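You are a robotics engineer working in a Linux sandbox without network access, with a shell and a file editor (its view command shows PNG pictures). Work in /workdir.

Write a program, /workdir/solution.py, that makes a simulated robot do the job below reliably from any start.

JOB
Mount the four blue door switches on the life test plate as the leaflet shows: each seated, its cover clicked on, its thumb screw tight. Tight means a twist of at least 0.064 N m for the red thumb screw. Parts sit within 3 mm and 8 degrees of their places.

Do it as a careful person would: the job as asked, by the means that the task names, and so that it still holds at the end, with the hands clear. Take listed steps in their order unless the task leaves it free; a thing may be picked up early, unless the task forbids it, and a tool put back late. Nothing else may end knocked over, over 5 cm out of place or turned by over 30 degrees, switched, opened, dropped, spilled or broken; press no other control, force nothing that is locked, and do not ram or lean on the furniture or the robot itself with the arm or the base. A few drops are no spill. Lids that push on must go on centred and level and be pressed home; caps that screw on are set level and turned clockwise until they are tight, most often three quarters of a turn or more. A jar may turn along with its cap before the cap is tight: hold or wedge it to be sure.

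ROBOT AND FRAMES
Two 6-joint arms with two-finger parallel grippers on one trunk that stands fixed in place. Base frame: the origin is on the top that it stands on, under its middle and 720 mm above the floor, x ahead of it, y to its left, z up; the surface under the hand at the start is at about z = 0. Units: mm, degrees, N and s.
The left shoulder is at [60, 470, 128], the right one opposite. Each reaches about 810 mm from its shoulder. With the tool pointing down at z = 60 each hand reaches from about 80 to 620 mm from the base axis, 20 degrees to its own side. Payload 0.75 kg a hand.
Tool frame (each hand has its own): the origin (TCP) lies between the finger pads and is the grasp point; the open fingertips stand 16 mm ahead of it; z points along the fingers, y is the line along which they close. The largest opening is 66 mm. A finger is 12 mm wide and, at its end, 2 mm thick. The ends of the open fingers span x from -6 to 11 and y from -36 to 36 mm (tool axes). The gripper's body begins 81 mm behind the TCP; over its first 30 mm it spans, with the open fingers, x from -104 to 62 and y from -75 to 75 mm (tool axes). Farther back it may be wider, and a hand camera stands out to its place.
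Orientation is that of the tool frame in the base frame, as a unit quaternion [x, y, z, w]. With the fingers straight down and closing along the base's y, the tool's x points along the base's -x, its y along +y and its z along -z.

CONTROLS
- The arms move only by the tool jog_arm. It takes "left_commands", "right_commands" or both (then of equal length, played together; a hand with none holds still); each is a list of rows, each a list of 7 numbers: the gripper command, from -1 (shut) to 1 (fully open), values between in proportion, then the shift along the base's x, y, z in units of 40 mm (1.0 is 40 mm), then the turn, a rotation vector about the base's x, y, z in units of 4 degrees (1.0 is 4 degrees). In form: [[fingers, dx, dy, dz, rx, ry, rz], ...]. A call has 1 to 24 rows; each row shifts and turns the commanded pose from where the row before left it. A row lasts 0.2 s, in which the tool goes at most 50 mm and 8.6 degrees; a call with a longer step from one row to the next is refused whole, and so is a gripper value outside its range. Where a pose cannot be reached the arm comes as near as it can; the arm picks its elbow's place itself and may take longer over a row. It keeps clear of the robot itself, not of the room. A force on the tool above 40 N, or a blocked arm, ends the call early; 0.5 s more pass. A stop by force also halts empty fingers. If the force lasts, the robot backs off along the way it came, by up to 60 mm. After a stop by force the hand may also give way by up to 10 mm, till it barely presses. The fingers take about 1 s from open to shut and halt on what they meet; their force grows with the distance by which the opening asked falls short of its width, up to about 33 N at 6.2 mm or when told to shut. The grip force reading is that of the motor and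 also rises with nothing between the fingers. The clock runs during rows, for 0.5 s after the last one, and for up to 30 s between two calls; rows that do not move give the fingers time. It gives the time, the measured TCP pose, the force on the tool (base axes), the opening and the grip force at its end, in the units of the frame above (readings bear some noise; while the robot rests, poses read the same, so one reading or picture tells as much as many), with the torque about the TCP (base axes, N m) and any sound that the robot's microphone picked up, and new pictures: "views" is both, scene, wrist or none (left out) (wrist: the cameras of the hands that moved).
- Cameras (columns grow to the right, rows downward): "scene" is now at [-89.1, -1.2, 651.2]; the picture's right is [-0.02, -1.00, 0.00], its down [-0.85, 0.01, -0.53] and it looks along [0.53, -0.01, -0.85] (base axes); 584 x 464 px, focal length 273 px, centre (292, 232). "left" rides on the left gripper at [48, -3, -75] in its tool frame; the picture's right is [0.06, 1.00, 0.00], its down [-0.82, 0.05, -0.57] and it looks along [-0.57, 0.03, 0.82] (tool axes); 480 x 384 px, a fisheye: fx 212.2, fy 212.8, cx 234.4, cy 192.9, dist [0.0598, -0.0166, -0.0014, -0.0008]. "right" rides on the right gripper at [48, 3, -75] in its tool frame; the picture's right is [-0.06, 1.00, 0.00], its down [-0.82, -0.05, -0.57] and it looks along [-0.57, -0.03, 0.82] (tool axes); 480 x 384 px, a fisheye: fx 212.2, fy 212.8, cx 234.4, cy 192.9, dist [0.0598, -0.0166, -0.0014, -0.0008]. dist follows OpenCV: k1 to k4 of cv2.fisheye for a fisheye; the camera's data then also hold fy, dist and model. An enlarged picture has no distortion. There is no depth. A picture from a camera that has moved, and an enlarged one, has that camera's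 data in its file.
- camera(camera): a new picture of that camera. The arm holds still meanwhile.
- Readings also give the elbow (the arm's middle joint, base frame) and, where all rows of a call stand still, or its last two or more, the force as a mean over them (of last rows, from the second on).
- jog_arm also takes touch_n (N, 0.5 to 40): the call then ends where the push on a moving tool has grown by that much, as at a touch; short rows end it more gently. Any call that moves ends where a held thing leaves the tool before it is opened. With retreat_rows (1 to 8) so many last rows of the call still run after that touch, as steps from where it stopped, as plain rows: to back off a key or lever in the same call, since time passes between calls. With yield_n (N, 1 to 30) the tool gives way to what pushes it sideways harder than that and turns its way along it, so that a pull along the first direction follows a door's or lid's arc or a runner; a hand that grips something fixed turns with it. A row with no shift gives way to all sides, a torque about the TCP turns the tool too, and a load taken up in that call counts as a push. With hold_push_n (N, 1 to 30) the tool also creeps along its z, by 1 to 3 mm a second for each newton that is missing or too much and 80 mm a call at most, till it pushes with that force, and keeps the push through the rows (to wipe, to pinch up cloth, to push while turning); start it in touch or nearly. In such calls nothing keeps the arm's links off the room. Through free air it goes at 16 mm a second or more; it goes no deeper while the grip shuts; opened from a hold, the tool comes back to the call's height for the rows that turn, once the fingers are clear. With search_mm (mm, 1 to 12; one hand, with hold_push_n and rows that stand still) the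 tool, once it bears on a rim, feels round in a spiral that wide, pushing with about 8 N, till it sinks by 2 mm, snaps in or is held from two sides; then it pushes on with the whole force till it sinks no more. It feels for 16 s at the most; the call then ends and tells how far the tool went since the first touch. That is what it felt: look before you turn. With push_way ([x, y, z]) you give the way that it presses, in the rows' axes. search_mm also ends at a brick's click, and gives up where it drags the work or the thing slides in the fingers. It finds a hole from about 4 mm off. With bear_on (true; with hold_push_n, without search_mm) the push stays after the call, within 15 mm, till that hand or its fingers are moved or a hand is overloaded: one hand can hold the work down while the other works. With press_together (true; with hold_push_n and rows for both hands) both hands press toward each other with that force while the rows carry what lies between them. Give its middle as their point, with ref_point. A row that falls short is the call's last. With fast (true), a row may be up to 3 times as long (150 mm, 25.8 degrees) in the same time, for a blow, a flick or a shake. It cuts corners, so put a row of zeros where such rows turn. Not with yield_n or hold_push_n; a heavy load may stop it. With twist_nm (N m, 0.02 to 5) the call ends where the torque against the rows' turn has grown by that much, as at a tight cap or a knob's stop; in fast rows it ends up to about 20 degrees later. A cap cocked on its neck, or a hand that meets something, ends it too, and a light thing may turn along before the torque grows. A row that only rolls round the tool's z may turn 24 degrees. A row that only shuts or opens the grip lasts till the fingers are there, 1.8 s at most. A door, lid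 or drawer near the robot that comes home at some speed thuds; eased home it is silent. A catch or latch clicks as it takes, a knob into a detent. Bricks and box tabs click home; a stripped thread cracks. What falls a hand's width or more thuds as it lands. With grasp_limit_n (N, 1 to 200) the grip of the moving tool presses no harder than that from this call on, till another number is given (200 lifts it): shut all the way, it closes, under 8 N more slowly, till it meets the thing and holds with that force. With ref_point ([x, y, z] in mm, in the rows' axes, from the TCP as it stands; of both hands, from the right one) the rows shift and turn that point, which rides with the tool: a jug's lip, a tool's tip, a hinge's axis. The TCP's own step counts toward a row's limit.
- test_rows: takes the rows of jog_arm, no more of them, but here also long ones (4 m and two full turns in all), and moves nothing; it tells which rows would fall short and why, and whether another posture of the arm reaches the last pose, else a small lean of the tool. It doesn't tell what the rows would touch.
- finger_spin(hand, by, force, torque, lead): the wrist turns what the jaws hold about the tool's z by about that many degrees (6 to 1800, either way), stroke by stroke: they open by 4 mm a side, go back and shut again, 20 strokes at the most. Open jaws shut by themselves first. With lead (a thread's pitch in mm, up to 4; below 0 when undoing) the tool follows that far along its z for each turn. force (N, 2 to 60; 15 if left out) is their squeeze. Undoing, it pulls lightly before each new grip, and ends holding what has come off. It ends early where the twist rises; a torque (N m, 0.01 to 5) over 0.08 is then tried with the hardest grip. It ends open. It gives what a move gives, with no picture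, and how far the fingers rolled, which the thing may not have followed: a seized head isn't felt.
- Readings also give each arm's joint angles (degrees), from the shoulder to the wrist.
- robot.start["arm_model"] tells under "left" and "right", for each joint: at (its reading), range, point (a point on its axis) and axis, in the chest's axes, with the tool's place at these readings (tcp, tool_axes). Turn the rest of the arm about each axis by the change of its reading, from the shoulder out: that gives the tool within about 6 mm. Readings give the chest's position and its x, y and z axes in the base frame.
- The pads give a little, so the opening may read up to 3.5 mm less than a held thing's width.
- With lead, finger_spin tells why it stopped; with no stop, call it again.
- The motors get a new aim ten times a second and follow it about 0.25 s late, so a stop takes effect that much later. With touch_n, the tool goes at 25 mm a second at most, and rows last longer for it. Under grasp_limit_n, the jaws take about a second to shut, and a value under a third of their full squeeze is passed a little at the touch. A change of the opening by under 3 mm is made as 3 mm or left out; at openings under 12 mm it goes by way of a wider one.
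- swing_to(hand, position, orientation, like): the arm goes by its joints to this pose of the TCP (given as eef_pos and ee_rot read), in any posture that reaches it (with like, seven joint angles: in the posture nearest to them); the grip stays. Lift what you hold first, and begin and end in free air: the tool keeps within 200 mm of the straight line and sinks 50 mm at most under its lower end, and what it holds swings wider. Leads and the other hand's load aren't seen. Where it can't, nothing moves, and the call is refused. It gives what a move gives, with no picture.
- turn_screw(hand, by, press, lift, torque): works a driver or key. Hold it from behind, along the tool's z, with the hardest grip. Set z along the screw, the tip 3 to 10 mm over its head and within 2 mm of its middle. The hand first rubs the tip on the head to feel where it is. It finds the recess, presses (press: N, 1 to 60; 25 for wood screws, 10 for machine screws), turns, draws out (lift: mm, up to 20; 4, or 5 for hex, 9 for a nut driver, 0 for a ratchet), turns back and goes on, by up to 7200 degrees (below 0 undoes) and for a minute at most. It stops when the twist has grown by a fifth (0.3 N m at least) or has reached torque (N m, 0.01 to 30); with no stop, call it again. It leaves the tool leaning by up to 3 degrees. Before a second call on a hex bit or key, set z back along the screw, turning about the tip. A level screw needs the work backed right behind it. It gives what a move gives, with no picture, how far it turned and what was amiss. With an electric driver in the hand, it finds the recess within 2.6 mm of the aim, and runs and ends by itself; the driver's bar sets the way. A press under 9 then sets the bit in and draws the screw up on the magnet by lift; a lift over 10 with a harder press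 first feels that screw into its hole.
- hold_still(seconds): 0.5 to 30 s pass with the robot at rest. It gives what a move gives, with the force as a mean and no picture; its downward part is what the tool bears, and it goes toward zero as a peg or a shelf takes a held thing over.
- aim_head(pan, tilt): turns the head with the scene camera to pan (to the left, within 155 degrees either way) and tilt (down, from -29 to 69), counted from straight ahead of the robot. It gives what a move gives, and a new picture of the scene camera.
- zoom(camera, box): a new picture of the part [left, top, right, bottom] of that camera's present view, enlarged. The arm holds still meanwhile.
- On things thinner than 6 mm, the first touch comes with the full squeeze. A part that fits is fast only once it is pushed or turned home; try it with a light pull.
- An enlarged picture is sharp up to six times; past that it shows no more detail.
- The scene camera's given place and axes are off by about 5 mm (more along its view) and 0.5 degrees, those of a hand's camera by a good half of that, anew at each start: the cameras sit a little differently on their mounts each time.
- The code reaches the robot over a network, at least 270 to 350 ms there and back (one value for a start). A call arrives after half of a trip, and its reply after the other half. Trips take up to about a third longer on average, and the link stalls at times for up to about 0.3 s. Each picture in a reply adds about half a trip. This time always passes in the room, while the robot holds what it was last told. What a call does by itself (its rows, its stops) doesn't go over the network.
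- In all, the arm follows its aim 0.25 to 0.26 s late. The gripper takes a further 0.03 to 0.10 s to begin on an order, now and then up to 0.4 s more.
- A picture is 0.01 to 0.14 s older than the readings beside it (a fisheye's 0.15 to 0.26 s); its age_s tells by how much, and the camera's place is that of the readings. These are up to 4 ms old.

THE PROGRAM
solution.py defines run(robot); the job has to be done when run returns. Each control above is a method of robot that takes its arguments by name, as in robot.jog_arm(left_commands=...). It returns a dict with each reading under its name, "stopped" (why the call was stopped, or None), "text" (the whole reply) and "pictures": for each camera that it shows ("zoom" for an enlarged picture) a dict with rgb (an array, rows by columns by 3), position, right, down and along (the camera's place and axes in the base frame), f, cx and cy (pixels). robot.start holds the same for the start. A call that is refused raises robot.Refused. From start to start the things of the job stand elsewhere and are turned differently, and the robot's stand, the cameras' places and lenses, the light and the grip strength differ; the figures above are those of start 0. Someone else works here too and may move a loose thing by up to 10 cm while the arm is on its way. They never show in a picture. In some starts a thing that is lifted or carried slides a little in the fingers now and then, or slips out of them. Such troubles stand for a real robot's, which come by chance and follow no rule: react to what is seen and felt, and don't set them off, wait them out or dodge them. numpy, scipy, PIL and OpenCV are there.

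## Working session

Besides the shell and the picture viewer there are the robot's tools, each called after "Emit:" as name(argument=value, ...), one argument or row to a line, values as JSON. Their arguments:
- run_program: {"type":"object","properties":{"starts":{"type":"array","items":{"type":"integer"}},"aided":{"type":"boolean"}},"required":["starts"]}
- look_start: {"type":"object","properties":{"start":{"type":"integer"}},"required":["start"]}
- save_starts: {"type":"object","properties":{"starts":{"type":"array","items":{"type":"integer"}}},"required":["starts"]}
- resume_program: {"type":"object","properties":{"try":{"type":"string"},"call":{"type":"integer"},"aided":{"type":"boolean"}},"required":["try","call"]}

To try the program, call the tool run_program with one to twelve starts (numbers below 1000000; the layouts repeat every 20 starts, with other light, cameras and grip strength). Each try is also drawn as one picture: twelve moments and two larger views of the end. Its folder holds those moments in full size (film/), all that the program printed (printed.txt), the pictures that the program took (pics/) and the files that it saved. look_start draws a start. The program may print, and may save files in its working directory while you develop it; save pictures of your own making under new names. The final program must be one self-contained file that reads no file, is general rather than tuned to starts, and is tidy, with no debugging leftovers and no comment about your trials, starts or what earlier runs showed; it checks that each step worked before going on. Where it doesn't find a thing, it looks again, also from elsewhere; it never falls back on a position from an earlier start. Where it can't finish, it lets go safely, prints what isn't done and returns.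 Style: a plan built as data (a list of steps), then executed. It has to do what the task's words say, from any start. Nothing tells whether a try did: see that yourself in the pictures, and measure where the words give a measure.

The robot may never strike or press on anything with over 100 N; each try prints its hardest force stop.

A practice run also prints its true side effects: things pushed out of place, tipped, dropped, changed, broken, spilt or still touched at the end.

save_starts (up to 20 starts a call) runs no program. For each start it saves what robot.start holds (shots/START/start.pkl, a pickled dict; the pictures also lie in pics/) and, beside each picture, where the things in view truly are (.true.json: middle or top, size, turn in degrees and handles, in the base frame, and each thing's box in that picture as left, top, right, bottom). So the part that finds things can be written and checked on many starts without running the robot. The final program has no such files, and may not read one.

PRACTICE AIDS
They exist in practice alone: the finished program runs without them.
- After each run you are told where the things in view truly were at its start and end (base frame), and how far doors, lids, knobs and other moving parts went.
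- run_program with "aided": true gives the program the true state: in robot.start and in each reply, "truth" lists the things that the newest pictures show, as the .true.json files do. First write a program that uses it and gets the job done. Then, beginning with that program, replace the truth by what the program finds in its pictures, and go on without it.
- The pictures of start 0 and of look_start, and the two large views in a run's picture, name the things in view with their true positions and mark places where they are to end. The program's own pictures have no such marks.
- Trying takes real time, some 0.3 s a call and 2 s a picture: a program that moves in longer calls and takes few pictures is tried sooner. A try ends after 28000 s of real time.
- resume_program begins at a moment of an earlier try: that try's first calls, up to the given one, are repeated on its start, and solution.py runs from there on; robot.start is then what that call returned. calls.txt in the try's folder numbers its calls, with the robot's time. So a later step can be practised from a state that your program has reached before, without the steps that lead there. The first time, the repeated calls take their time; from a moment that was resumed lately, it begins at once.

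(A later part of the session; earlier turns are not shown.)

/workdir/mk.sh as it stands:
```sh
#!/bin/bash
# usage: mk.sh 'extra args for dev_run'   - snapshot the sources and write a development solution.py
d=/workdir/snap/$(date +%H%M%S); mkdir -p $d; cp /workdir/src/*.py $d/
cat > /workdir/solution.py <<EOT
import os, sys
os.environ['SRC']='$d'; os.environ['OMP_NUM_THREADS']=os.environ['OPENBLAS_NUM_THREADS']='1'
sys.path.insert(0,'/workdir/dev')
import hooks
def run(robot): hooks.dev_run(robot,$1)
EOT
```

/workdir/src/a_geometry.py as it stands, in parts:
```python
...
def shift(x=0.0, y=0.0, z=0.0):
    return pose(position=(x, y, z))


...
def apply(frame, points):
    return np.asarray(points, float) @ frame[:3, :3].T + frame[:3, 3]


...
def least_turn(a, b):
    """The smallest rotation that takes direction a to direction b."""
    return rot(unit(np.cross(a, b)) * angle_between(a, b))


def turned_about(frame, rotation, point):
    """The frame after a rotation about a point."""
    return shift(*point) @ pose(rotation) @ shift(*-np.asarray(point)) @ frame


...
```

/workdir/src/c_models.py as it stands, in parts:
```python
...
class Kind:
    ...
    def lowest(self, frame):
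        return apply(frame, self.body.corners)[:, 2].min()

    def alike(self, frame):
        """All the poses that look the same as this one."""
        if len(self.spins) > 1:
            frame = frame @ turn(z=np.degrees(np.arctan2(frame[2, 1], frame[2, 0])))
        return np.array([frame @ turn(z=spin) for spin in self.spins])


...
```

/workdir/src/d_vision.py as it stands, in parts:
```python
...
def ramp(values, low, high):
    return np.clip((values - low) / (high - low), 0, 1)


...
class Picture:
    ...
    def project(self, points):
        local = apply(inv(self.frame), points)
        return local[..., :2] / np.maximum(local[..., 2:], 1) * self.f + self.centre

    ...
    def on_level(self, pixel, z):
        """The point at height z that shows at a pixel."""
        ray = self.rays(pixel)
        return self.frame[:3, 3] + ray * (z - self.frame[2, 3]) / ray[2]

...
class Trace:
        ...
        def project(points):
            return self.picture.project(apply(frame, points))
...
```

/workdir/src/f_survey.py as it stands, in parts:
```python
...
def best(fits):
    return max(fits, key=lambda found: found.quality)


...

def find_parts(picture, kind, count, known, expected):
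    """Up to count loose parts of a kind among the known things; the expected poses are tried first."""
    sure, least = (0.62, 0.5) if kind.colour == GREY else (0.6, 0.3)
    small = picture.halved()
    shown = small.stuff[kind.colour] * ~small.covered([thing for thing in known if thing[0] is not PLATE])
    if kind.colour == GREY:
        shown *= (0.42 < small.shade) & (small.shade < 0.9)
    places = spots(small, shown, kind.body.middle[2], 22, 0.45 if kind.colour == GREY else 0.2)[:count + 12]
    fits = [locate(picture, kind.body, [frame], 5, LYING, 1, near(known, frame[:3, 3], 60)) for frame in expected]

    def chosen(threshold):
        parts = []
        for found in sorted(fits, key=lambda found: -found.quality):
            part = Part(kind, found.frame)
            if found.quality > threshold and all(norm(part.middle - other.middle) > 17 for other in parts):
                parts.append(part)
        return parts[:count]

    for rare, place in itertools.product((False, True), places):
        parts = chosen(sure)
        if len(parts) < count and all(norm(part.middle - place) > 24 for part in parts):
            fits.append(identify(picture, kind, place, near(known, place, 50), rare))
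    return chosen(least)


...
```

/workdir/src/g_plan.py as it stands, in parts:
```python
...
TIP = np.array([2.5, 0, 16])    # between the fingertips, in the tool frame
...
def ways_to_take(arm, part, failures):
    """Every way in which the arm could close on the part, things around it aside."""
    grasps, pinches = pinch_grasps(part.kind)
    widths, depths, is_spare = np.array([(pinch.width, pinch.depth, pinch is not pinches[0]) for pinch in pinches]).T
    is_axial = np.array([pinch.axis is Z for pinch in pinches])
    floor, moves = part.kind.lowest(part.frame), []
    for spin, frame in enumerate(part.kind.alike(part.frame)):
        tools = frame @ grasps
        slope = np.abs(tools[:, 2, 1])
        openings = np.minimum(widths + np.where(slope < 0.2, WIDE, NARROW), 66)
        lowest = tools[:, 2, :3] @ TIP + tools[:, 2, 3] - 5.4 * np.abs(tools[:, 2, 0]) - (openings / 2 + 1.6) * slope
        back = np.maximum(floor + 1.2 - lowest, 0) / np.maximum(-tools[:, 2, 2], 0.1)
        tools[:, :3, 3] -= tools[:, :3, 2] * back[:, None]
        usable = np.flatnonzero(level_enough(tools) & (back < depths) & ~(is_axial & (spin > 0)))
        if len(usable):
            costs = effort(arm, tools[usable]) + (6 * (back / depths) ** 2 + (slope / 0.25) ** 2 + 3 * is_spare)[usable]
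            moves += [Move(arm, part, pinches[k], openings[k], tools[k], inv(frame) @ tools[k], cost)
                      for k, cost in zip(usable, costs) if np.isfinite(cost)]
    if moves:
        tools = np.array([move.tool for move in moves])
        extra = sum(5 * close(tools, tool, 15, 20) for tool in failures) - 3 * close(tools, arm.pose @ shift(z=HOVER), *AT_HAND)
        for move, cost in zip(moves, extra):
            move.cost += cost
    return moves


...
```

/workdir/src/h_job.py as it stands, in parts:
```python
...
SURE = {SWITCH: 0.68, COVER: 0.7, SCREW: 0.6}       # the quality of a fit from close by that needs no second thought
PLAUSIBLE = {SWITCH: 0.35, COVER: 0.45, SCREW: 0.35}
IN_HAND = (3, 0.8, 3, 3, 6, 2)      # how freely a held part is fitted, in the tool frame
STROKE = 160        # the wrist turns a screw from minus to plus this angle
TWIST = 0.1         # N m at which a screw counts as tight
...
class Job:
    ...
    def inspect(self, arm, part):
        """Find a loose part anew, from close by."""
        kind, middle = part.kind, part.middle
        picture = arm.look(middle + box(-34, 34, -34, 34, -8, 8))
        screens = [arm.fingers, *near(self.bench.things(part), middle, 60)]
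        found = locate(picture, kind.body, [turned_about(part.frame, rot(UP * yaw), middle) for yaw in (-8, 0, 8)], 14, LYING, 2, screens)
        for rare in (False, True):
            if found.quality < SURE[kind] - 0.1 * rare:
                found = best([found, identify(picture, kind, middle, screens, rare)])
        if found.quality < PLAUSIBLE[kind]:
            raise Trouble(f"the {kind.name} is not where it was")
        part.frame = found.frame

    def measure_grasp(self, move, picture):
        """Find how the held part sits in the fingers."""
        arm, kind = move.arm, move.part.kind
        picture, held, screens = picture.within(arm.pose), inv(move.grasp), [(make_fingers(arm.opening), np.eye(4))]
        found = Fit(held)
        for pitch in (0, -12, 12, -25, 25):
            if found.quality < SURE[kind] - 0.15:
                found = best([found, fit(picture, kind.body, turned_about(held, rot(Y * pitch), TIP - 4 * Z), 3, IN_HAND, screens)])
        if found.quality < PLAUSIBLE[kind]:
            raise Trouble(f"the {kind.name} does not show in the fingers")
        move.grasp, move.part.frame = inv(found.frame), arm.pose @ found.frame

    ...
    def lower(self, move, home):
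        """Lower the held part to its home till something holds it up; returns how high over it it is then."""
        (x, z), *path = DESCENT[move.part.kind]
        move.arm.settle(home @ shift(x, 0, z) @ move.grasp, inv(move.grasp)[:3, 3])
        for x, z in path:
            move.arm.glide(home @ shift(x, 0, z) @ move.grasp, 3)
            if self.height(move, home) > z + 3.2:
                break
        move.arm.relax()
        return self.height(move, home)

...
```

View /tmp/m2.png

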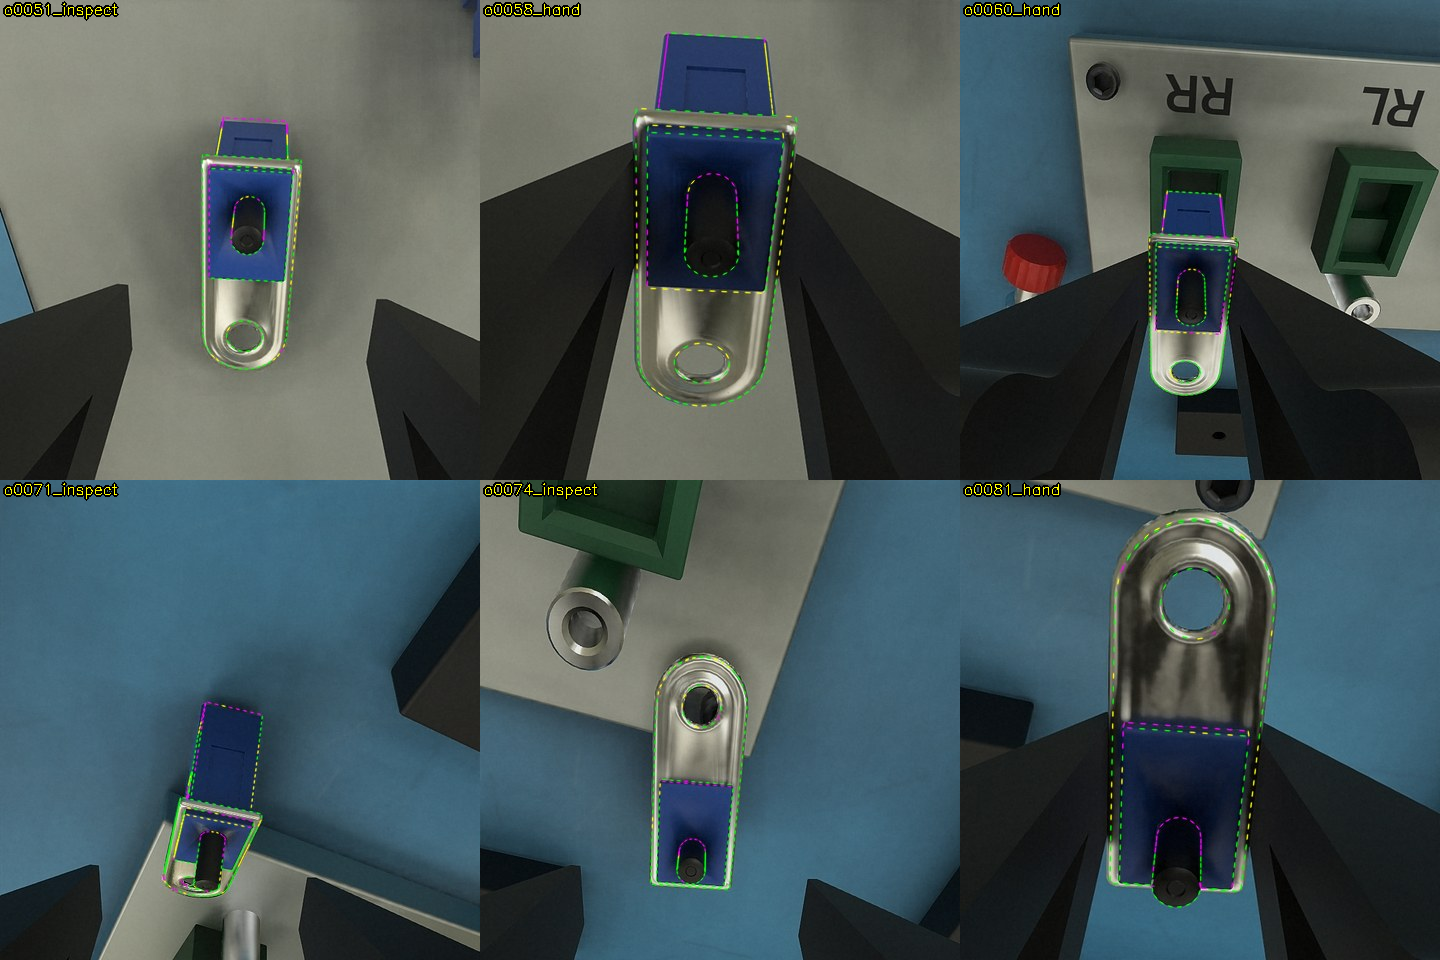

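```bash
cd /workdir && python3 - <<'EOF'
p='src/g_plan.py'; s=open(p).read()
s=s.replace('''    floor, moves = part.kind.lowest(part.frame), []
''','''    hidden = ramp((grasps @ arm.mount)[:, 0, 3], -35, -10) * (part.kind is SWITCH)    # its tab hides it from the camera
    floor, moves = part.kind.lowest(part.frame), []
''')
s=s.replace('''(slope / 0.25) ** 2 + 3 * is_spare)[usable]''','''(slope / 0.25) ** 2 + 3 * is_spare + 6 * hidden)[usable]''')
open(p,'w').write(s)
p='src/f_survey.py'; s=open(p).read()
s=s.replace('''def find_parts(''','''def at_rest(picture, kind, found, screens):
    """The fit with the part resting squarely on the bench, unless the picture speaks against that."""
    frame = kind.alike(found.frame)[0]
    middle = apply(frame, kind.body.middle)
    up = max((frame[:3, :3] @ rot(lean)[2] for lean in kind.leans), key=lambda up: up[2])
    frame = turned_about(frame, least_turn(up, UP), middle)
    frame = shift(*picture.on_level(picture.project(middle), middle[2] - kind.lowest(frame)) - middle) @ frame
    rested = fit(picture, kind.body, frame, 1.5, (30, 30, 0.8, 0.4, 0.4, 20), screens)
    return rested if rested.quality > found.quality - 0.06 else found


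def find_parts(''')
open(p,'w').write(s)
p='src/h_job.py'; s=open(p).read()
s=s.replace('''        part.frame = found.frame

    def measure''','''        part.frame = at_rest(picture, kind, found, screens).frame

    def measure''')
s=s.replace('''        found = Fit(held)
        for pitch in (0, -12, 12, -25, 25):
            if found.quality < SURE[kind] - 0.15:
                found = best([found, fit(picture, kind.body, turned_about(held, rot(Y * pitch), TIP - 4 * Z), 3, IN_HAND, screens)])
''','''        found = fit(picture, kind.body, held, 1.5, AS_TAKEN, screens)
        for pitch in (0, -12, 12, -25, 25):
            if not pitch or found.quality < SURE[kind] - 0.15:
                slid = fit(picture, kind.body, turned_about(held, rot(Y * pitch), TIP - 4 * Z), 4, SLID, screens)
                found = best([found, Fit(slid.frame, slid.quality - 0.07)])
''')
s=s.replace('''IN_HAND = (3, 0.8, 3, 3, 6, 2)      # how freely a held part is fitted, in the tool frame
''','''AS_TAKEN = (1, 0.8, 0.8, 1.5, 1.2, 1.5)     # how freely a held part is fitted, in the tool frame,
SLID = (4, 0.8, 4, 3, 8, 2)                 # and one that has slid in the fingers
''')
s=s.replace("> z + 3.2:","> z + 4.5:")
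open(p,'w').write(s)
EOF
./mk.sh ""
```

```text
(no output)
```

Emit:
run_program(
  starts=[0,7,13,16],
)

```text
start 0: the program crashed; ended at 969 s after 480 calls; force stops 0; side effects: none; picture: runs/030_start0/film.png
truly, at the start (base frame, mm): blue door switch middle [144.0, 188.0, 8.0], turned -172.0 degrees; blue door switch middle [338.0, 334.0, 14.0], turned 157.0 degrees; blue door switch middle [440.0, 180.0, 8.0], turned -134.0 degrees; blue door switch middle [181.0, 288.0, 8.0], turned 122.0 degrees; grey switch cover middle [349.0, -103.0, 8.0], turned -22.0 degrees; red thumb screw middle [464.0, -62.0, 10.0], turned 23.0 degrees; grey switch cover middle [199.0, -109.0, 8.0], turned 41.0 degrees; red thumb screw middle [313.0, -226.0, 10.0], turned -30.0 degrees; grey switch cover middle [422.0, -143.0, 8.0], turned -11.0 degrees; red thumb screw middle [141.0, 76.0, 10.0], turned -107.0 degrees; grey switch cover middle [276.0, -162.0, 8.0], turned -32.0 degrees; red thumb screw middle [209.0, 10.0, 10.0], turned 51.0 degrees; black rubber boot middle [388.0, -570.0, 11.0], turned -90.0 degrees; leaflet middle [587.0, -470.0, 133.0], turned -90.0 degrees; coil spring middle [373.0, -319.0, 23.0], turned -90.0 degrees; brown switch housing middle [290.0, -568.0, 18.0], turned -78.0 degrees
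truly, at the end (base frame, mm): blue door switch middle [314.0, 128.0, 28.0], turned -1.0 degrees; blue door switch middle [314.0, 24.0, 28.0], turned 0.0 degrees; blue door switch middle [314.0, -28.0, 28.0], turned -2.0 degrees; blue door switch middle [314.0, 76.0, 28.0], turned 0.0 degrees; grey switch cover middle [314.0, 128.0, 45.0], turned -1.0 degrees; red thumb screw middle [464.0, -62.0, 10.0], turned 23.0 degrees; grey switch cover middle [314.0, 76.0, 45.0], turned 0.0 degrees; red thumb screw middle [327.0, -28.0, 53.0], turned -178.0 degrees; grey switch cover middle [314.0, 24.0, 45.0], turned 0.0 degrees; red thumb screw middle [141.0, 76.0, 10.0], turned -107.0 degrees; grey switch cover middle [314.0, -28.0, 45.0], turned -2.0 degrees; red thumb screw middle [209.0, 10.0, 10.0], turned 51.0 degrees; brown switch housing middle [290.0, -568.0, 18.0], turned -78.0 degrees; steel switch plate middle [314.0, -305.0, 21.0], turned -180.0 degrees; black rubber boot middle [388.0, -570.0, 11.0], turned -90.0 degrees; coil spring middle [373.0, -319.0, 23.0], turned -90.0 degrees
truly, parts that move: switch plunger slides from 0 (shut) to 8 (open) mm: 0 at the start, 0 to 7.5 on the way, 0 at the end; boot tip slides from 0 (shut) to 4 (open) mm: 0 at the start, 0 to 0 on the way, 0 at the end
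put in the screw at RR: the screw does not show in the fingers
put in the screw at RR: the screw does not show in the fingers
put in the screw at RR: the screw does not show in the fingers
tighten the screw at RR: the right arm was held up (stopped in row 17 (right hand): the torque grew by the amount asked; the commanded pose is now the measured one)
tighten the screw at RR: the screw does not sit at its place
Traceback (most recent call last):
  File "solution.py", line 5, in run
    def run(robot): hooks.dev_run(robot,)
                    ~~~~~~~~~~~~~^^^^^^^^
  File "/workdir/dev/hooks.py", line 80, in dev_run
    if not carry_out(job,step):
           ~~~~~~~~~^^^^^^^^^^
  File "/workdir/snap/121745/h_job.py", line 345, in carry_out
    if attempt(job, step.name, step.action, *step.arguments):
       ~~~~~~~^^^^^^^^^^^^^^^^^^^^^^^^^^^^^^^^^^^^^^^^^^^^^^
  File "/workdir/dev/hooks.py", line 59, in <lambda>
    new=lambda *a,**k:fn(orig,*a,**k)
                      ~~^^^^^^^^^^^^^
  File "<string>", line 17, in _
  File "/workdir/snap/121745/h_job.py", line 335, in attempt
    action(job, *arguments)
    ~~~~~~^^^^^^^^^^^^^^^^^
  File "<string>", line 14, in act
  File "/workdir/snap/121745/h_job.py", line 279, in tighten
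    part = self.bench.mounted[SCREW, station]
           ~~~~~~~~~~~~~~~~~~^^^^^^^^^^^^^^^^
KeyError: (Kind(name='screw', body=<hooks.Body object at 0x7f5720788cd0>, colour=2, leans={(0, -90, 0): 0, (0, 180, 0): 0.05}, pinches=[Pinch(centre=(0, 0, 30.6), axis=array([0.0, 1.0, 0.0]), width=20, depth=5), Pinch(centre=(0, 0, 18.3), axis=array([0.0, 0.0, 1.0]), width=36.6, depth=5)], home=array([[ 1.0,  0.0,  0.0, 27.5],
       [ 0.0,  1.0,  0.0,  0.0],
       [ 0.0,  0.0,  1.0, 37.5],
       [ 0.0,  0.0,  0.0,  1.0]]), most_tilt=61, spins=(0, 15, 30, 45, 60, 75, 90, 105, 120, 135, 150, 165, 180, 195, 210, 225, 240, 255, 270, 285, 300, 315, 330, 345)), 'RR')

start 7: the program crashed; ended at 856 s after 434 calls; force stops 0; side effects: none; picture: runs/030_start7/film.png
truly, at the start (base frame, mm): blue door switch middle [169.0, 131.0, 8.0], turned 72.0 degrees; blue door switch middle [110.0, 106.0, 14.0], turned 76.0 degrees; blue door switch middle [359.0, 252.0, 11.0], turned -169.0 degrees; blue door switch middle [155.0, 255.0, 8.0], turned -45.0 degrees; grey switch cover middle [342.0, -129.0, 8.0], turned -175.0 degrees; red thumb screw middle [345.0, 14.0, 10.0], turned -111.0 degrees; grey switch cover middle [451.0, -169.0, 8.0], turned 52.0 degrees; red thumb screw middle [256.0, 192.0, 13.0], turned -163.0 degrees; grey switch cover middle [236.0, 41.0, 8.0], turned 89.0 degrees; red thumb screw middle [431.0, -74.0, 10.0], turned -32.0 degrees; grey switch cover middle [263.0, -61.0, 8.0], turned -124.0 degrees; red thumb screw middle [361.0, -28.0, 10.0], turned 163.0 degrees; boot tip middle [271.0, -49.0, 18.0], slid to 0.0 (shut 0.0, open 4.0); boot tip middle [356.0, -128.0, 18.0], slid to 0.0 (shut 0.0, open 4.0); switch plunger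 middle [366.0, 253.0, 34.0], slid to 0.0 (shut 0.0, open 8.0); boot tip middle [235.0, 27.0, 18.0], slid to 0.0 (shut 0.0, open 4.0)
truly, at the end (base frame, mm): blue door switch middle [314.0, 71.0, 28.0], turned -1.0 degrees; blue door switch middle [314.0, 228.0, 28.0], turned 0.0 degrees; blue door switch middle [314.0, 124.0, 28.0], turned 0.0 degrees; blue door switch middle [314.0, 176.0, 28.0], turned -1.0 degrees; grey switch cover middle [314.0, 228.0, 45.0], turned 0.0 degrees; red thumb screw middle [345.0, 14.0, 10.0], turned -111.0 degrees; grey switch cover middle [314.0, 176.0, 45.0], turned -1.0 degrees; red thumb screw middle [256.0, 192.0, 13.0], turned -163.0 degrees; grey switch cover middle [314.0, 124.0, 45.0], turned 0.0 degrees; red thumb screw middle [327.0, 72.0, 53.0], turned 65.0 degrees; grey switch cover middle [314.0, 72.0, 45.0], turned -1.0 degrees; red thumb screw middle [361.0, -28.0, 10.0], turned 163.0 degrees; brown switch housing middle [290.0, -468.0, 18.0], turned -78.0 degrees; black rubber boot middle [388.0, -470.0, 11.0], turned -90.0 degrees; switch carrier middle [343.0, 350.0, 8.0], turned -90.0 degrees; boot tip middle [300.0, 228.0, 55.0], slid to 0.0 (shut 0.0, open 4.0)
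truly, parts that move: boot tip slides from 0 (shut) to 4 (open) mm: 0 at the start, 0 to 0 on the way, 0 at the end; switch plunger slides from 0 (shut) to 8 (open) mm: 0 at the start, 0 to 0.1 on the way, 0 at the end
put in the screw at RR: the screw does not show in the fingers
put in the screw at RR: the screw does not show in the fingers
tighten the screw at RR: the left arm was held up (stopped in row 5 (left hand): the torque grew by the amount asked; the commanded pose is now the measured one)
tighten the screw at RR: the screw does not sit at its place
Traceback (most recent call last):
  File "solution.py", line 5, in run
    def run(robot): hooks.dev_run(robot,)
                    ~~~~~~~~~~~~~^^^^^^^^
  File "/workdir/dev/hooks.py", line 80, in dev_run
    if not carry_out(job,step):
           ~~~~~~~~~^^^^^^^^^^
  File "/workdir/snap/121745/h_job.py", line 345, in carry_out
    if attempt(job, step.name, step.action, *step.arguments):
       ~~~~~~~^^^^^^^^^^^^^^^^^^^^^^^^^^^^^^^^^^^^^^^^^^^^^^
  File "/workdir/dev/hooks.py", line 59, in <lambda>
    new=lambda *a,**k:fn(orig,*a,**k)
                      ~~^^^^^^^^^^^^^
  File "<string>", line 17, in _
  File "/workdir/snap/121745/h_job.py", line 335, in attempt
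    action(job, *arguments)
    ~~~~~~^^^^^^^^^^^^^^^^^
  File "<string>", line 14, in act
  File "/workdir/snap/121745/h_job.py", line 279, in tighten
    part = self.bench.mounted[SCREW, station]
           ~~~~~~~~~~~~~~~~~~^^^^^^^^^^^^^^^^
KeyError: (Kind(name='screw', body=<hooks.Body object at 0x7f879c090b90>, colour=2, leans={(0, -90, 0): 0, (0, 180, 0): 0.05}, pinches=[Pinch(centre=(0, 0, 30.6), axis=array([0.0, 1.0, 0.0]), width=20, depth=5), Pinch(centre=(0, 0, 18.3), axis=array([0.0, 0.0, 1.0]), width=36.6, depth=5)], home=array([[ 1.0,  0.0,  0.0, 27.5],
       [ 0.0,  1.0,  0.0,  0.0],
       [ 0.0,  0.0,  1.0, 37.5],
       [ 0.0,  0.0,  0.0,  1.0]]), most_tilt=61, spins=(0, 15, 30, 45, 60, 75, 90, 105, 120, 135, 150, 165, 180, 195, 210, 225, 240, 255, 270, 285, 300, 315, 330, 345)), 'RR')

start 13: the program crashed; ended at 873 s after 442 calls; force stops 0; side effects: none; picture: runs/030_start13/film.png
truly, at the start (base frame, mm): blue door switch middle [294.0, 414.0, 8.0], turned 137.0 degrees; blue door switch middle [134.0, 46.0, 14.0], turned -39.0 degrees; blue door switch middle [216.0, 198.0, 8.0], turned 36.0 degrees; blue door switch middle [330.0, 336.0, 8.0], turned -174.0 degrees; grey switch cover middle [94.0, -180.0, 8.0], turned 0.0 degrees; red thumb screw middle [424.0, 90.0, 10.0], turned 128.0 degrees; grey switch cover middle [529.0, -202.0, 8.0], turned -72.0 degrees; red thumb screw middle [442.0, 343.0, 10.0], turned -172.0 degrees; grey switch cover middle [222.0, -165.0, 8.0], turned 95.0 degrees; red thumb screw middle [137.0, 120.0, 10.0], turned -6.0 degrees; grey switch cover middle [425.0, -89.0, 8.0], turned -78.0 degrees; red thumb screw middle [103.0, 162.0, 10.0], turned -5.0 degrees; screw holder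 middle [368.0, 50.0, 8.0], turned -90.0 degrees; switch plunger middle [124.0, 55.0, 34.0], slid to 0.0 (shut 0.0, open 8.0); boot tip middle [422.0, -76.0, 18.0], slid to 0.0 (shut 0.0, open 4.0); switch plunger middle [332.0, 336.0, 32.0], slid to 0.0 (shut 0.0, open 8.0)
truly, at the end (base frame, mm): blue door switch middle [264.0, 77.0, 28.0], turned 1.0 degrees; blue door switch middle [264.0, 128.0, 28.0], turned -1.0 degrees; blue door switch middle [264.0, -27.0, 28.0], turned 1.0 degrees; blue door switch middle [264.0, 24.0, 28.0], turned 0.0 degrees; grey switch cover middle [264.0, 128.0, 45.0], turned -1.0 degrees; red thumb screw middle [424.0, 90.0, 10.0], turned 128.0 degrees; grey switch cover middle [264.0, 77.0, 45.0], turned 1.0 degrees; red thumb screw middle [278.0, -28.0, 53.0], turned 53.0 degrees; grey switch cover middle [264.0, -28.0, 45.0], turned 1.0 degrees; red thumb screw middle [137.0, 120.0, 10.0], turned -6.0 degrees; grey switch cover middle [264.0, 24.0, 45.0], turned 0.0 degrees; red thumb screw middle [103.0, 162.0, 10.0], turned -5.0 degrees; brown switch housing middle [240.0, -568.0, 18.0], turned -78.0 degrees; black rubber boot middle [338.0, -570.0, 11.0], turned -90.0 degrees; steel switch plate middle [264.0, -305.0, 21.0], turned -180.0 degrees; coil spring middle [323.0, -319.0, 23.0], turned -90.0 degrees
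truly, parts that move: switch plunger slides from 0 (shut) to 8 (open) mm: 0 at the start, 0 to 8 on the way, 0 at the end; boot tip slides from 0 (shut) to 4 (open) mm: 0 at the start, 0 to 0 on the way, 0 at the end
click on the cover at RL: the cover does not go into its place
tighten the screw at RR: the left arm was held up (stopped in row 24 (left hand): the torque grew by the amount asked; the commanded pose is now the measured one)
tighten the screw at RR: the screw does not sit at its place
Traceback (most recent call last):
  File "solution.py", line 5, in run
    def run(robot): hooks.dev_run(robot,)
                    ~~~~~~~~~~~~~^^^^^^^^
  File "/workdir/dev/hooks.py", line 80, in dev_run
    if not carry_out(job,step):
           ~~~~~~~~~^^^^^^^^^^
  File "/workdir/snap/121745/h_job.py", line 345, in carry_out
    if attempt(job, step.name, step.action, *step.arguments):
       ~~~~~~~^^^^^^^^^^^^^^^^^^^^^^^^^^^^^^^^^^^^^^^^^^^^^^
  File "/workdir/dev/hooks.py", line 59, in <lambda>
    new=lambda *a,**k:fn(orig,*a,**k)
                      ~~^^^^^^^^^^^^^
  File "<string>", line 17, in _
  File "/workdir/snap/121745/h_job.py", line 335, in attempt
    action(job, *arguments)
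    ~~~~~~^^^^^^^^^^^^^^^^^
  File "<string>", line 14, in act
  File "/workdir/snap/121745/h_job.py", line 279, in tighten
    part = self.bench.mounted[SCREW, station]
           ~~~~~~~~~~~~~~~~~~^^^^^^^^^^^^^^^^
KeyError: (Kind(name='screw', body=<hooks.Body object at 0x7f9f13c70cd0>, colour=2, leans={(0, -90, 0): 0, (0, 180, 0): 0.05}, pinches=[Pinch(centre=(0, 0, 30.6), axis=array([0.0, 1.0, 0.0]), width=20, depth=5), Pinch(centre=(0, 0, 18.3), axis=array([0.0, 0.0, 1.0]), width=36.6, depth=5)], home=array([[ 1.0,  0.0,  0.0, 27.5],
       [ 0.0,  1.0,  0.0,  0.0],
       [ 0.0,  0.0,  1.0, 37.5],
       [ 0.0,  0.0,  0.0,  1.0]]), most_tilt=61, spins=(0, 15, 30, 45, 60, 75, 90, 105, 120, 135, 150, 165, 180, 195, 210, 225, 240, 255, 270, 285, 300, 315, 330, 345)), 'RR')

start 16: the program ran to its end; ended at 888 s after 483 calls; force stops 0; side effects: none; picture: runs/030_start16/film.png
truly, at the start (base frame, mm): blue door switch middle [393.0, 226.0, 8.0], turned -14.0 degrees; blue door switch middle [181.0, 239.0, 14.0], turned 83.0 degrees; blue door switch middle [387.0, 374.0, 8.0], turned 119.0 degrees; blue door switch middle [233.0, 402.0, 8.0], turned 39.0 degrees; grey switch cover middle [130.0, 159.0, 8.0], turned -174.0 degrees; red thumb screw middle [87.0, 315.0, 10.0], turned -113.0 degrees; grey switch cover middle [135.0, 68.0, 8.0], turned -21.0 degrees; red thumb screw middle [280.0, 235.0, 10.0], turned 113.0 degrees; grey switch cover middle [106.0, -4.0, 8.0], turned 150.0 degrees; red thumb screw middle [321.0, 139.0, 10.0], turned 69.0 degrees; grey switch cover middle [184.0, -21.0, 8.0], turned 162.0 degrees; red thumb screw middle [240.0, -89.0, 10.0], turned 37.0 degrees; leaflet middle [537.0, -420.0,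 133.0], turned -90.0 degrees; black rubber boot middle [338.0, -520.0, 11.0], turned -90.0 degrees; brown switch housing middle [240.0, -518.0, 18.0], turned -78.0 degrees; coil spring middle [323.0, -269.0, 23.0], turned -90.0 degrees
truly, at the end (base frame, mm): blue door switch middle [264.0, 178.0, 28.0], turned 0.0 degrees; blue door switch middle [264.0, 22.0, 28.0], turned 1.0 degrees; blue door switch middle [264.0, 74.0, 28.0], turned 0.0 degrees; blue door switch middle [264.0, 126.0, 28.0], turned 0.0 degrees; grey switch cover middle [264.0, 74.0, 45.0], turned 0.0 degrees; red thumb screw middle [87.0, 315.0, 10.0], turned -113.0 degrees; grey switch cover middle [264.0, 126.0, 45.0], turned 0.0 degrees; red thumb screw middle [280.0, 235.0, 10.0], turned 113.0 degrees; grey switch cover middle [264.0, 178.0, 45.0], turned 0.0 degrees; red thumb screw middle [321.0, 139.0, 10.0], turned 69.0 degrees; grey switch cover middle [264.0, 22.0, 45.0], turned 0.0 degrees; red thumb screw middle [240.0, -89.0, 10.0], turned 37.0 degrees; brown switch housing middle [240.0, -518.0, 18.0], turned -78.0 degrees; black rubber boot middle [338.0, -520.0, 11.0], turned -90.0 degrees; switch carrier middle [293.0, 300.0, 8.0], turned -90.0 degrees; coil spring middle [323.0, -269.0, 23.0], turned -90.0 degrees
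truly, parts that move: switch plunger slides from 0 (shut) to 8 (open) mm: 0 at the start, 0 to 0 on the way, 0 at the end; boot tip slides from 0 (shut) to 4 (open) mm: 0 at the start, 0 to 0 on the way, 0 at the end
seat the switch at FL: the switch does not show in the fingers
put in the screw at RR: the right arm was held up (out of reach)
free the hands: the right arm was held up (out of reach)
free the hands: the right arm was held up (out of reach)
free the hands: the right arm was held up (out of reach)
put in the screw at RR: the right arm was held up (out of reach)
free the hands: the right arm was held up (out of reach)
put in the screw at RR: the right arm was held up (out of reach)
free the hands: the right arm was held up (out of reach)
free the hands: the right arm was held up (out of reach)
free the hands: the right arm was held up (out of reach)
put in the screw at RR: the right arm was held up (out of reach)
put in the screw at RR: the right arm was held up (out of reach)
free the hands: the right arm was held up (out of reach)
free the hands: the right arm was held up (out of reach)
free the hands: the right arm was held up (out of reach)
put in the screw at RR: the right arm was held up (out of reach)
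put in the screw at RR: the right arm was held up (out of reach)
free the hands: the right arm was held up (out of reach)
free the hands: the right arm was held up (out of reach)
free the hands: the right arm was held up (out of reach)
put in the screw at RR: the right arm was held up (out of reach)
Not done: put in the screw at RR
```

```bash
cd /workdir; sed -n '/===== 12/,/Traceback/p' runs/030_start0/dev.txt | grep -v "glide" | cut -c1-210
```

```text
 278  561.5 ===== 12 put in the screw at RR cpu 69
 280  570.2     travel left 2 to [252.6 469.2 218.3] err [-1.2 -0.2 -0.1] 8.7s
 287  570.2 survey 2.8s missing [0, 0, 0] sc(473,-60,7|90) sc(321,-226,7|91) sc(214,9,8|90) sc(145,75,8|90) fixtures 9
 287  570.2   choose 4 r sc(321,-226) p0 o37 t46 q[ 72  20 122 -57  63 134]->M(332,-27) t45 c7.8 0.9s
 288  584.6     travel right 3 to [ 279.3 -204.6   49.4] err [ 2.0 -2.5  1.9] 14.4s
 289  584.6   inspect sc(320,-226,9|90) q 0.61 0.62 0.58 moved [-1.8  0.4  1.9] [ 0.8  0.9 -0.6] low -0.9
 289  584.6   choose 1 r sc(320,-226) p0 o37 t45 q[ 71  19 122 -55  63 133]->M(332,-27) t45 c4.6 0.3s
 297  597.4       opening 0 -> 18.3 moved [-0.1  0.4 -0.7] F [0.0 0.4 1.0] grip 33.7
 299  599.5   in hand open 18.3 q 0.28 0.27 0.29 0.25 0.22 0.22 change [0.0 0.0 0.0] [-0.0 -0.0 -0.0] centre [ 2.5 -0.0 11.0]
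 299  599.5 TROUBLE put in the screw at RR : the screw does not show in the fingers
 299  599.5 recover
 303  607.5     travel right 1 to [ 302.0 -185.5   49.6] err [ 1.1 -1.3  2.1] 2.3s
 307  613.9       opening 30.3 -> 30.4 moved [ 0.0 -0.2  0.1] F [ 0.7  2.8 -1.2] grip 0.0
 310  624.7     travel right 2 to [ 259.7 -465.8  220.5] err [ 0.2 -0.4  0.3] 8.5s
 317  624.7 survey 2.4s missing [0, 0, 0] sc(473,-60,6|90) sc(309,-201,9|91) sc(214,9,8|90) sc(145,75,7|90) fixtures 9
 317  624.7   choose 4 r sc(309,-201) p0 o37 t46 q[ 70  33  97 -38  85 141]->M(332,-27) t44 c7.8 1.1s
 318  637.5     travel right 1 to [ 282.0 -158.2   51.4] err [-1.1 -1.3  2.4] 12.8s
 319  637.5   inspect sc(307,-201,9|90) q 0.63 0.63 0.62 moved [-1.1 -0.7 -0.0] [ 1.2  1.4 -0.7] low -0.8
 319  637.5   choose 1 r sc(307,-201) p0 o37 t45 q[ 69  32  98 -37  84 141]->M(332,-27) t45 c4.6 0.7s
 327  651.0       opening 0 -> 18.0 moved [ 0.6 -0.5 -0.7] F [-0.8 -3.0 -0.4] grip 33.3
 329  653.1   in hand open 18.0 q 0.26 0.21 0.24 0.21 0.23 0.16 change [0.0 0.0 0.0] [ 0.0 -0.0  0.0] centre [ 2.5 -0.0 11.0]
 329  653.1 TROUBLE put in the screw at RR : the screw does not show in the fingers
 329  653.1 recover
 334  670.2     travel right 3 to [ 331.0 -202.9   49.3] err [ 2.7 -2.9  1.8] 11.2s
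 338  676.3       opening 30.0 -> 29.8 moved [ 1.2 -1.6 -0.7] F [ 2.2  0.9 -1.2] grip 0.1
 341  686.4     travel right 2 to [ 258.8 -466.7  220.6] err [-0.7 -1.3  0.4] 7.8s
 348  686.4 survey 2.7s missing [0, 0, 0] sc(474,-60,6|90) sc(214,9,8|90) sc(316,-202,9|88) sc(145,76,6|89) fixtures 9
 348  686.4   choose 4 r sc(316,-202) p0 o37 t48 q[  34   42   80   21  101 -155]->M(332,-27) t40 c7.6 1.1s
 350  702.9     travel right 1 to [ 369.4 -204.6   51.0] err [-0.2 -2.8  2.8] 16.5s
 351  702.9   inspect sc(314,-201,8|90) q 0.59 0.58 0.58 0.61 0.54 moved [-2.8  0.7 -0.5] [ 4.5  1.8 -1.2] low -1.4
 351  702.9   choose 1 r sc(314,-201) p0 o37 t45 q[  34   39   83   20   97 -154]->M(332,-27) t44 c4.8 0.4s
 359  716.7       opening 0 -> 18.0 moved [ 0.4  0.2 -0.2] F [-0.8 -0.8  1.0] grip 33.1
 361  718.9   in hand open 18.0 q 0.16 0.21 0.18 0.20 0.14 0.20 change [0.0 0.0 0.0] [ 0.0 -0.0 -0.0] centre [ 2.5  0.0 11.0]
 361  718.9 TROUBLE put in the screw at RR : the screw does not show in the fingers
 361  718.9 recover
 366  736.0     travel right 3 to [ 302.3 -186.3   49.2] err [ 1.3 -2.2  1.7] 11.6s
 370  742.0       opening 30.0 -> 29.8 moved [ 0.0 -0.1  0.1] F [ 1.1  2.7 -1.1] grip 0.1
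 373  752.7     travel right 2 to [ 258.4 -468.2  219.7] err [-1.1 -2.8 -0.5] 8.4s
 380  752.7 survey 2.0s missing [0, 0, 0] sc(474,-60,5|90) sc(214,9,7|90) sc(311,-201,9|91) sc(145,76,6|89) fixtures 9
 380  752.7   choose 4 r sc(311,-201) p0 o37 t36 q[ 67  29 100 -33  77 -42]->M(332,-27) t55 c8.9 1.2s
 381  765.1     travel right 1 to [ 286.3 -160.7   53.7] err [-1.8 -0.6  1.5] 12.4s
 382  765.1   inspect sc(310,-201,9|89) q 0.66 0.66 0.66 moved [-1.4  0.4  0.6] [ 1.2  1.2 -0.3] low -0.3
 382  765.1   choose 1 r sc(310,-201) p0 o37 t39 q[ 68  30  99 -35  80 -41]->M(332,-27) t50 c5.1 0.5s
 390  778.3       opening 0 -> 18.0 moved [0.0 0.0 0.0] F [-0.9 -1.0  0.0] grip 33.2
 392  780.5   in hand open 18.0 q 0.28 0.51 0.63 change [-2.9  0.3  0.9] [-0.3 -0.5  0.2] centre [-0.4  0.3 11.9]
 394  788.6     travel right 3 to [325.8 -35.1 102.9] err [ 1.1 -3.1 -0.6] 8.1s
 395  788.6   sight q0.63 [ 0.1 -0.6  0.1  0.1 -0.0 -0.3] q [ 72  15 109 -69  34  89]
 395  788.6   in hand open 18.0 q 0.64 0.55 change [-0.1  0.1  0.2] [ 0.2  0.2 -0.3] centre [-0.5  0.4 12.1]
 404  803.3   lowered to [0.1 3.1 1.6 0.9 0.0 0.1]
 405  804.6       opening 30.0 -> 29.8 moved [ 1.0 -1.4  0.4] F [ 0.3  2.8 -1.0] grip 0.0
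 407  806.9   sight q0.58 [ 0.1 -0.7 -0.1  0.0  0.0 -0.3] q [ 75  11 115 -73  37  95]
 407  806.9   check q0.80 [ 0.5  0.4 -0.2] 0.1
 407  806.9 ===== 13 tighten the screw at RR cpu 101
 409  818.6     travel right 3 to [333.2 -30.3 106.1] err [ 1.5 -2.6  0.6] 11.7s
 410  818.6   sight q0.61 [-0.9 -0.2 -1.7 -0.2  0.0  0.1] q [  60   34   63   -3   83 -160]
 410  818.6   check q0.59 [ 0.4 -0.2  0.1] 1.2
 419  832.4       opening 0 -> 18.0 moved [-1.8  0.6 -0.1] F [-0.2  1.7 -1.0] grip 33.2
 420  837.1     roll -160 -> 159 moved [ 2.1 -0.4 -0.1] M 0.07 F [0.6 3.3 0.3] open 18.0
 421  838.4       opening 30 -> 29.8 moved [-0.2 -0.4  0.5] F [3.0 3.4 0.0] grip 0.0
 422  842.3     roll 159 -> -160 moved [ 0.3 -2.0  0.0] M 0.0 F [ 0.5  0.3 -0.7] open 29.8
 430  852.9       opening 0 -> 18.0 moved [-1.6  1.1  0.2] F [2.3 4.1 0.7] grip 33.1
 431  857.9     roll -161 -> 158 moved [2.4 0.4 0.4] M 0.07 F [1.4 3.3 0.6] open 18.0
 432  859.2       opening 30 -> 29.8 moved [-0.5 -0.8  0.3] F [ 1.4  2.6 -0.4] grip 0.0
 433  863.3     roll 159 -> -160 moved [ 0.4 -1.7 -0.6] M 0.0 F [ 0.3  1.3 -1.2] open 29.8
 441  873.7       opening 0 -> 18.0 moved [-0.2  0.3 -0.8] F [2.0 5.1 0.7] grip 33.2
 442  878.4     roll -161 -> 159 moved [ 0.9  0.1 -0.2] M 0.02 F [ 4.2  6.6 -0.5] open 18.0
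 443  879.7       opening 30 -> 30.1 moved [-0.8 -1.2  0.1] F [ 0.4  3.1 -1.1] grip 0.1
 444  883.5     roll 159 -> -160 moved [ 1.4 -3.2 -2.2] M 0.01 F [-0.1 -0.3 -0.5] open 30.1
 452  894.5       opening 0 -> 18.3 moved [-0.3  0.5  0.0] F [0.8 4.6 0.2] grip 33.1
 454  906.3     roll -160 -> 159 moved [ 0.4  0.0 -0.2] M 0.05 F [2.3 4.9 0.6] open 18.0
 455  907.6       opening 30 -> 30.1 moved [-0.1 -0.8 -0.0] F [ 0.9  3.0 -0.1] grip 0.2
 456  911.5     roll 159 -> -160 moved [ 0.2 -1.2 -0.4] M -0.02 F [ 1.1  2.1 -0.6] open 30.1
 464  921.9       opening 0 -> 18.3 moved [-0.8  0.3  0.0] F [ 2.0  4.1 -0.5] grip 32.8
 466  933.9     said jog_arm ['stopped in row 17 (right hand): the torque grew by the amount asked; the commanded pose is now the measured one']
 467  934.9       anchor right moved [-0.0  0.1  0.0] [-0.0  0.0  0.0] F [0.3 1.2 3.3] [0.4 2.0 0.8]
 467  934.9     roll -161 -> 115 moved [ 2.1  0.1 -0.4] M -0.14 F [0.4 2.0 0.8] open 18.3
 467  934.9 TROUBLE tighten the screw at RR : the right arm was held up (stopped in row 17 (right hand): the torque grew by the amount asked; the commanded pose is now the measured one)
 467  934.9 recover
 470  938.4       opening 30.3 -> 30.4 moved [0.1 0.0 0.1] F [ 0.3  0.4 -0.7] grip 0.2
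 473  948.1     travel right 2 to [ 258.9 -465.8  217.3] err [-0.6 -0.4 -2.9] 7.4s
 475  956.5     travel right 1 to [331.2 -28.6 107.7] err [-0.6 -0.9  2.2] 8.4s
 476  956.5   sight q0.64 [-0.8 -0.0 -1.5 -0.3  0.1  0.1] q [  60   35   62   -4   83 -160]
 476  956.5   check q0.62 [ 0.3 -0.3 -3.0] 1.0
 476  956.5 TROUBLE tighten the screw at RR : the screw does not sit at its place
 476  956.5 recover
 480  968.5     travel right 2 to [ 257.9 -466.0  220.1] err [-1.6 -0.6 -0.1] 8.6s
 480  968.5 Traceback (most recent call last):
```

```bash
cd /workdir && sed -n '/===== 12/,/Traceback/p' runs/030_start16/dev.txt | head -24 | cut -c1-250; sed -n '/===== 8/,/===== 12/p' runs/030_start13/dev.txt | grep -E "=====|lowered|push|said|anchor|check|in hand|TROUBLE" | cut -c1-250
```

```text
 373  714.5 ===== 12 put in the screw at RR cpu 83
 375  723.0     travel left 2 to [248.9 468.9 217.2] err [-2.2  1.7 -0.6] 8.5s
 382  723.0 survey 2.3s missing [0, 0, 0] sc(87,312,7|90) sc(279,232,7|90) sc(240,-92,8|89) sc(319,135,9|89) fixtures 9
 382  723.0   choose 4 r sc(240,-92) p0 o37 t29 q[ 75  11 125 -44  25  78]->M(276,19) t59 c11.2 2.9s
 383  737.2     said jog_arm ["right hand out of reach, approached as far as the arm can: row 18 (row 18: the arm would meet the robot's body; short by 7.0 mm and 1.0 degrees)"]
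 384  738.2       anchor right moved [ 0.5 -1.2 -0.7] [-0.2 -0.1 -0.1] F [ 0.3 -0.3  0.4] [ 0.2 -1.1 -1.2]
 384  738.2     travel right 1 to [ 216.8 -119.1   58.8] err [ 6.0 -4.2  0.1] 15.2s
 384  738.2 TROUBLE put in the screw at RR : the right arm was held up (out of reach)
 384  738.2 recover
 387  741.7     said jog_arm ["right hand out of reach, approached as far as the arm can: row 2 (row 2: the arm would meet the robot's body; short by 8.0 mm and 0.0 degrees)"]
 388  742.7       anchor right moved [ 0.8 -0.5  0.2] [-0.1 -0.1 -0.0] F [-0.1  0.8 -1.1] [ 0.2  0.5 -0.2]
 388  742.7       glide z98.4 err [ 18.7  11.3 -39.1] F [ 0.2  0.5 -0.2] open 36.9
 388  742.7 TROUBLE free the hands : the right arm was held up (out of reach)
 388  742.7 recover
 391  746.1     said jog_arm ["right hand out of reach, approached as far as the arm can: row 2 (row 2: the arm would meet the robot's body; short by 9.0 mm and 0.0 degrees)"]
 392  747.2       anchor right moved [-0.3  0.8  0.4] [ 0.2 -0.1  0.2] F [ 0.5 -0.3  0.2] [ 0.4  1.4 -0.4]
 392  747.2       glide z98.7 err [ 17.9  13.0 -38.7] F [ 0.4  1.4 -0.4] open 36.9
 392  747.2 TROUBLE free the hands : the right arm was held up (out of reach)
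 392  747.2 recover
 395  750.6     said jog_arm ["right hand out of reach, approached as far as the arm can: row 2 (row 2: the arm would meet the robot's body; short by 9.0 mm and 0.0 degrees)"]
 396  751.6       anchor right moved [0.6 0.7 0.6] [ 0.2 -0.2 -0.1] F [-0.7  1.5  0.0] [ 0.8  1.7 -0.1]
 396  751.6       glide z99.3 err [ 18.9  12.8 -38.7] F [ 0.8  1.7 -0.1] open 36.9
 396  751.6 TROUBLE free the hands : the right arm was held up (out of reach)
 397  753.4     said jog_arm ["right hand out of reach, approached as far as the arm can: row 3 (row 3: the arm would meet the robot's body; short by 5.0 mm and 1.0 degrees)"]
 178  360.0 ===== 8 click on the cover at RR cpu 51
 196  388.8   in hand open 21.3 q 0.75 0.76 change [-0.4  0.2 -0.6] [-0.3  0.1  0.0] centre [ 2.1  0.2 11.6]
 198  394.5   in hand open 21.3 q 0.76 0.76 change [ 0.1  0.0 -0.2] [ 0.0  0.1 -0.1] centre [ 2.2  0.2 11.4]
 203  403.4     said jog_arm ['heard: click']
 204  404.7   lowered to [-0.5 -0.1  4.7  0.3 -0.1  0.1]
 205  407.5     said jog_arm ['heard: snap']
 206  408.6       anchor right moved [-0.1 -0.4  0.1] [-0.0  0.0  0.0] F [ -5.9 -13.7  28.9] [ 0.2 -0.3  1.9]
 206  408.6     push 30 {} moved [ 2.1  0.4 -6.9] snaps 2
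 209  412.1   check q0.77 [0.6 0.3 0.5] [-0.4  1.1  0.6]
 209  412.1 ===== 9 click on the cover at RL cpu 58
 219  429.0   in hand open 21.6 q 0.76 0.76 change [1.1 0.2 0.1] [0.3 0.6 0.1] centre [ 3.6  0.2 12.3]
 221  434.4   in hand open 21.6 q 0.75 0.75 change [0.1 0.0 0.9] [ 0.1 -0.0 -0.1] centre [ 3.7  0.2 13.2]
 225  442.0     said jog_arm ['heard: click']
 226  443.5   lowered to [-0.5  0.1  6.6  0.3  0.0  0.1]
 228  445.7   in hand open 21.6 q 0.76 0.76 change [-0.0 -0.0  0.1] [-0.2 -0.2 -0.0] centre [ 3.6  0.2 13.2]
 233  454.8     said jog_arm ['heard: click']
 234  456.0   lowered to [-0.1  0.9  7.3  0.3  0.0 -0.1]
 236  458.2   in hand open 21.6 q 0.76 0.76 change [-0.0 -0.0  0.0] [-0.1  0.0  0.0] centre [ 3.6  0.2 13.3]
 245  472.4     said jog_arm ['heard: click']
 246  473.6   lowered to [ 0.1  0.5  6.3  0.4 -0.1 -0.1]
 247  476.0 TROUBLE click on the cover at RL : the cover does not go into its place
 273  521.5   in hand open 21.9 q 0.75 0.77 change [-0.2  0.2 -1.2] [ 0.3  0.6 -0.2] centre [ 2.3  0.2 11.0]
 275  526.0   in hand open 21.3 q 0.75 0.75 change [ 0.1  0.0 -0.4] [-0.1  0.3 -0.0] centre [ 2.4  0.2 10.6]
 282  537.4     said jog_arm ['heard: click']
 283  538.6   lowered to [-0.9 -0.8  5.6 -0.2  0.2  0.0]
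 285  542.6       anchor right moved [-0.1 -0.9  0.3] [-0.1  0.1 -0.0] F [ -6.3 -14.4  29.6] [-0.7 -1.0  1.6]
 285  542.6     push 30 {} moved [ 1.2  1.6 -3.3] snaps 6
 286  552.8     said jog_arm ['the right tool went since the first touch: [0.7, -3.2, -5.0]', 'heard: snap', 'stopped in row 3 (right hand): it sank and bears again, or is held from two sides; the commanded pose is now the measured one']
 287  553.9       anchor right moved [-0.1 -0.7  0.1] [-0.1 -0.0 -0.0] F [-1.0 -1.6  4.7] [ 0.0 -0.7 -0.7]
 287  553.9     push 22 {'search_mm': 3} moved [ 0.9 -2.2 -3.4] snaps 7
 290  557.4   check q0.77 [ 0.1 -0.4  0.4] [-0.4  0.9 -0.1]
 290  557.4 ===== 10 click on the cover at FR cpu 71
 300  577.9   in hand open 21.6 q 0.76 0.77 change [1.2 0.2 0.6] [-0.4  0.1  0.0] centre [ 3.7  0.2 13.3]
 302  584.6   in hand open 21.6 q 0.78 0.78 change [-0.1  0.0  0.2] [-0.3  0.0 -0.0] centre [ 3.6  0.2 13.5]
 307  593.8   lowered to [-0.4 -0.7  2.4 -0.2  0.1 -0.1]
 308  596.6     said jog_arm ['heard: snap']
 309  597.7       anchor right moved [ 0.1 -0.4  0.3] [-0.0 -0.0  0.0] F [ -5.1 -14.4  28.7] [0.5 1.1 2.6]
 309  597.7     push 30 {} moved [ 1.7  0.7 -4.2] snaps 8
 312  601.3   check q0.83 [1.0 0.3 0.8] [-0.3  0.1  0.8]
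 312  601.3 ===== 11 click on the cover at FL cpu 77
 322  621.4   in hand open 21.6 q 0.74 0.78 change [-0.2  0.2 -1.4] [0.1 0.1 0.1] centre [ 2.3  0.2 12.1]
 341  663.3   in hand open 21.3 q 0.73 0.74 change [-0.7 -0.4 -0.8] [ 0.1  0.1 -0.2] centre [ 1.8 -0.4 12.3]
 343  669.4   in hand open 21.3 q 0.75 0.76 change [ 0.3  0.0 -0.3] [ 0.2 -0.1  0.0] centre [ 2.1 -0.4 11.9]
 349  679.6   lowered to [-0.3  0.7  2.0  0.5  0.3  0.0]
 350  682.4     said jog_arm ['heard: snap']
 351  683.5       anchor left moved [-0.2  0.5  0.3] [0.1 0.1 0.0] F [-9.1 13.2 30.1] [0.1 0.2 0.8]
 351  683.5     push 30 {} moved [ 1.0 -1.2 -3.6] snaps 1
 354  687.0   check q0.78 [ 0.7 -0.2  0.6] [-0.3  0.9 -0.7]
 354  687.0 ===== 12 put in the screw at RR cpu 83
```

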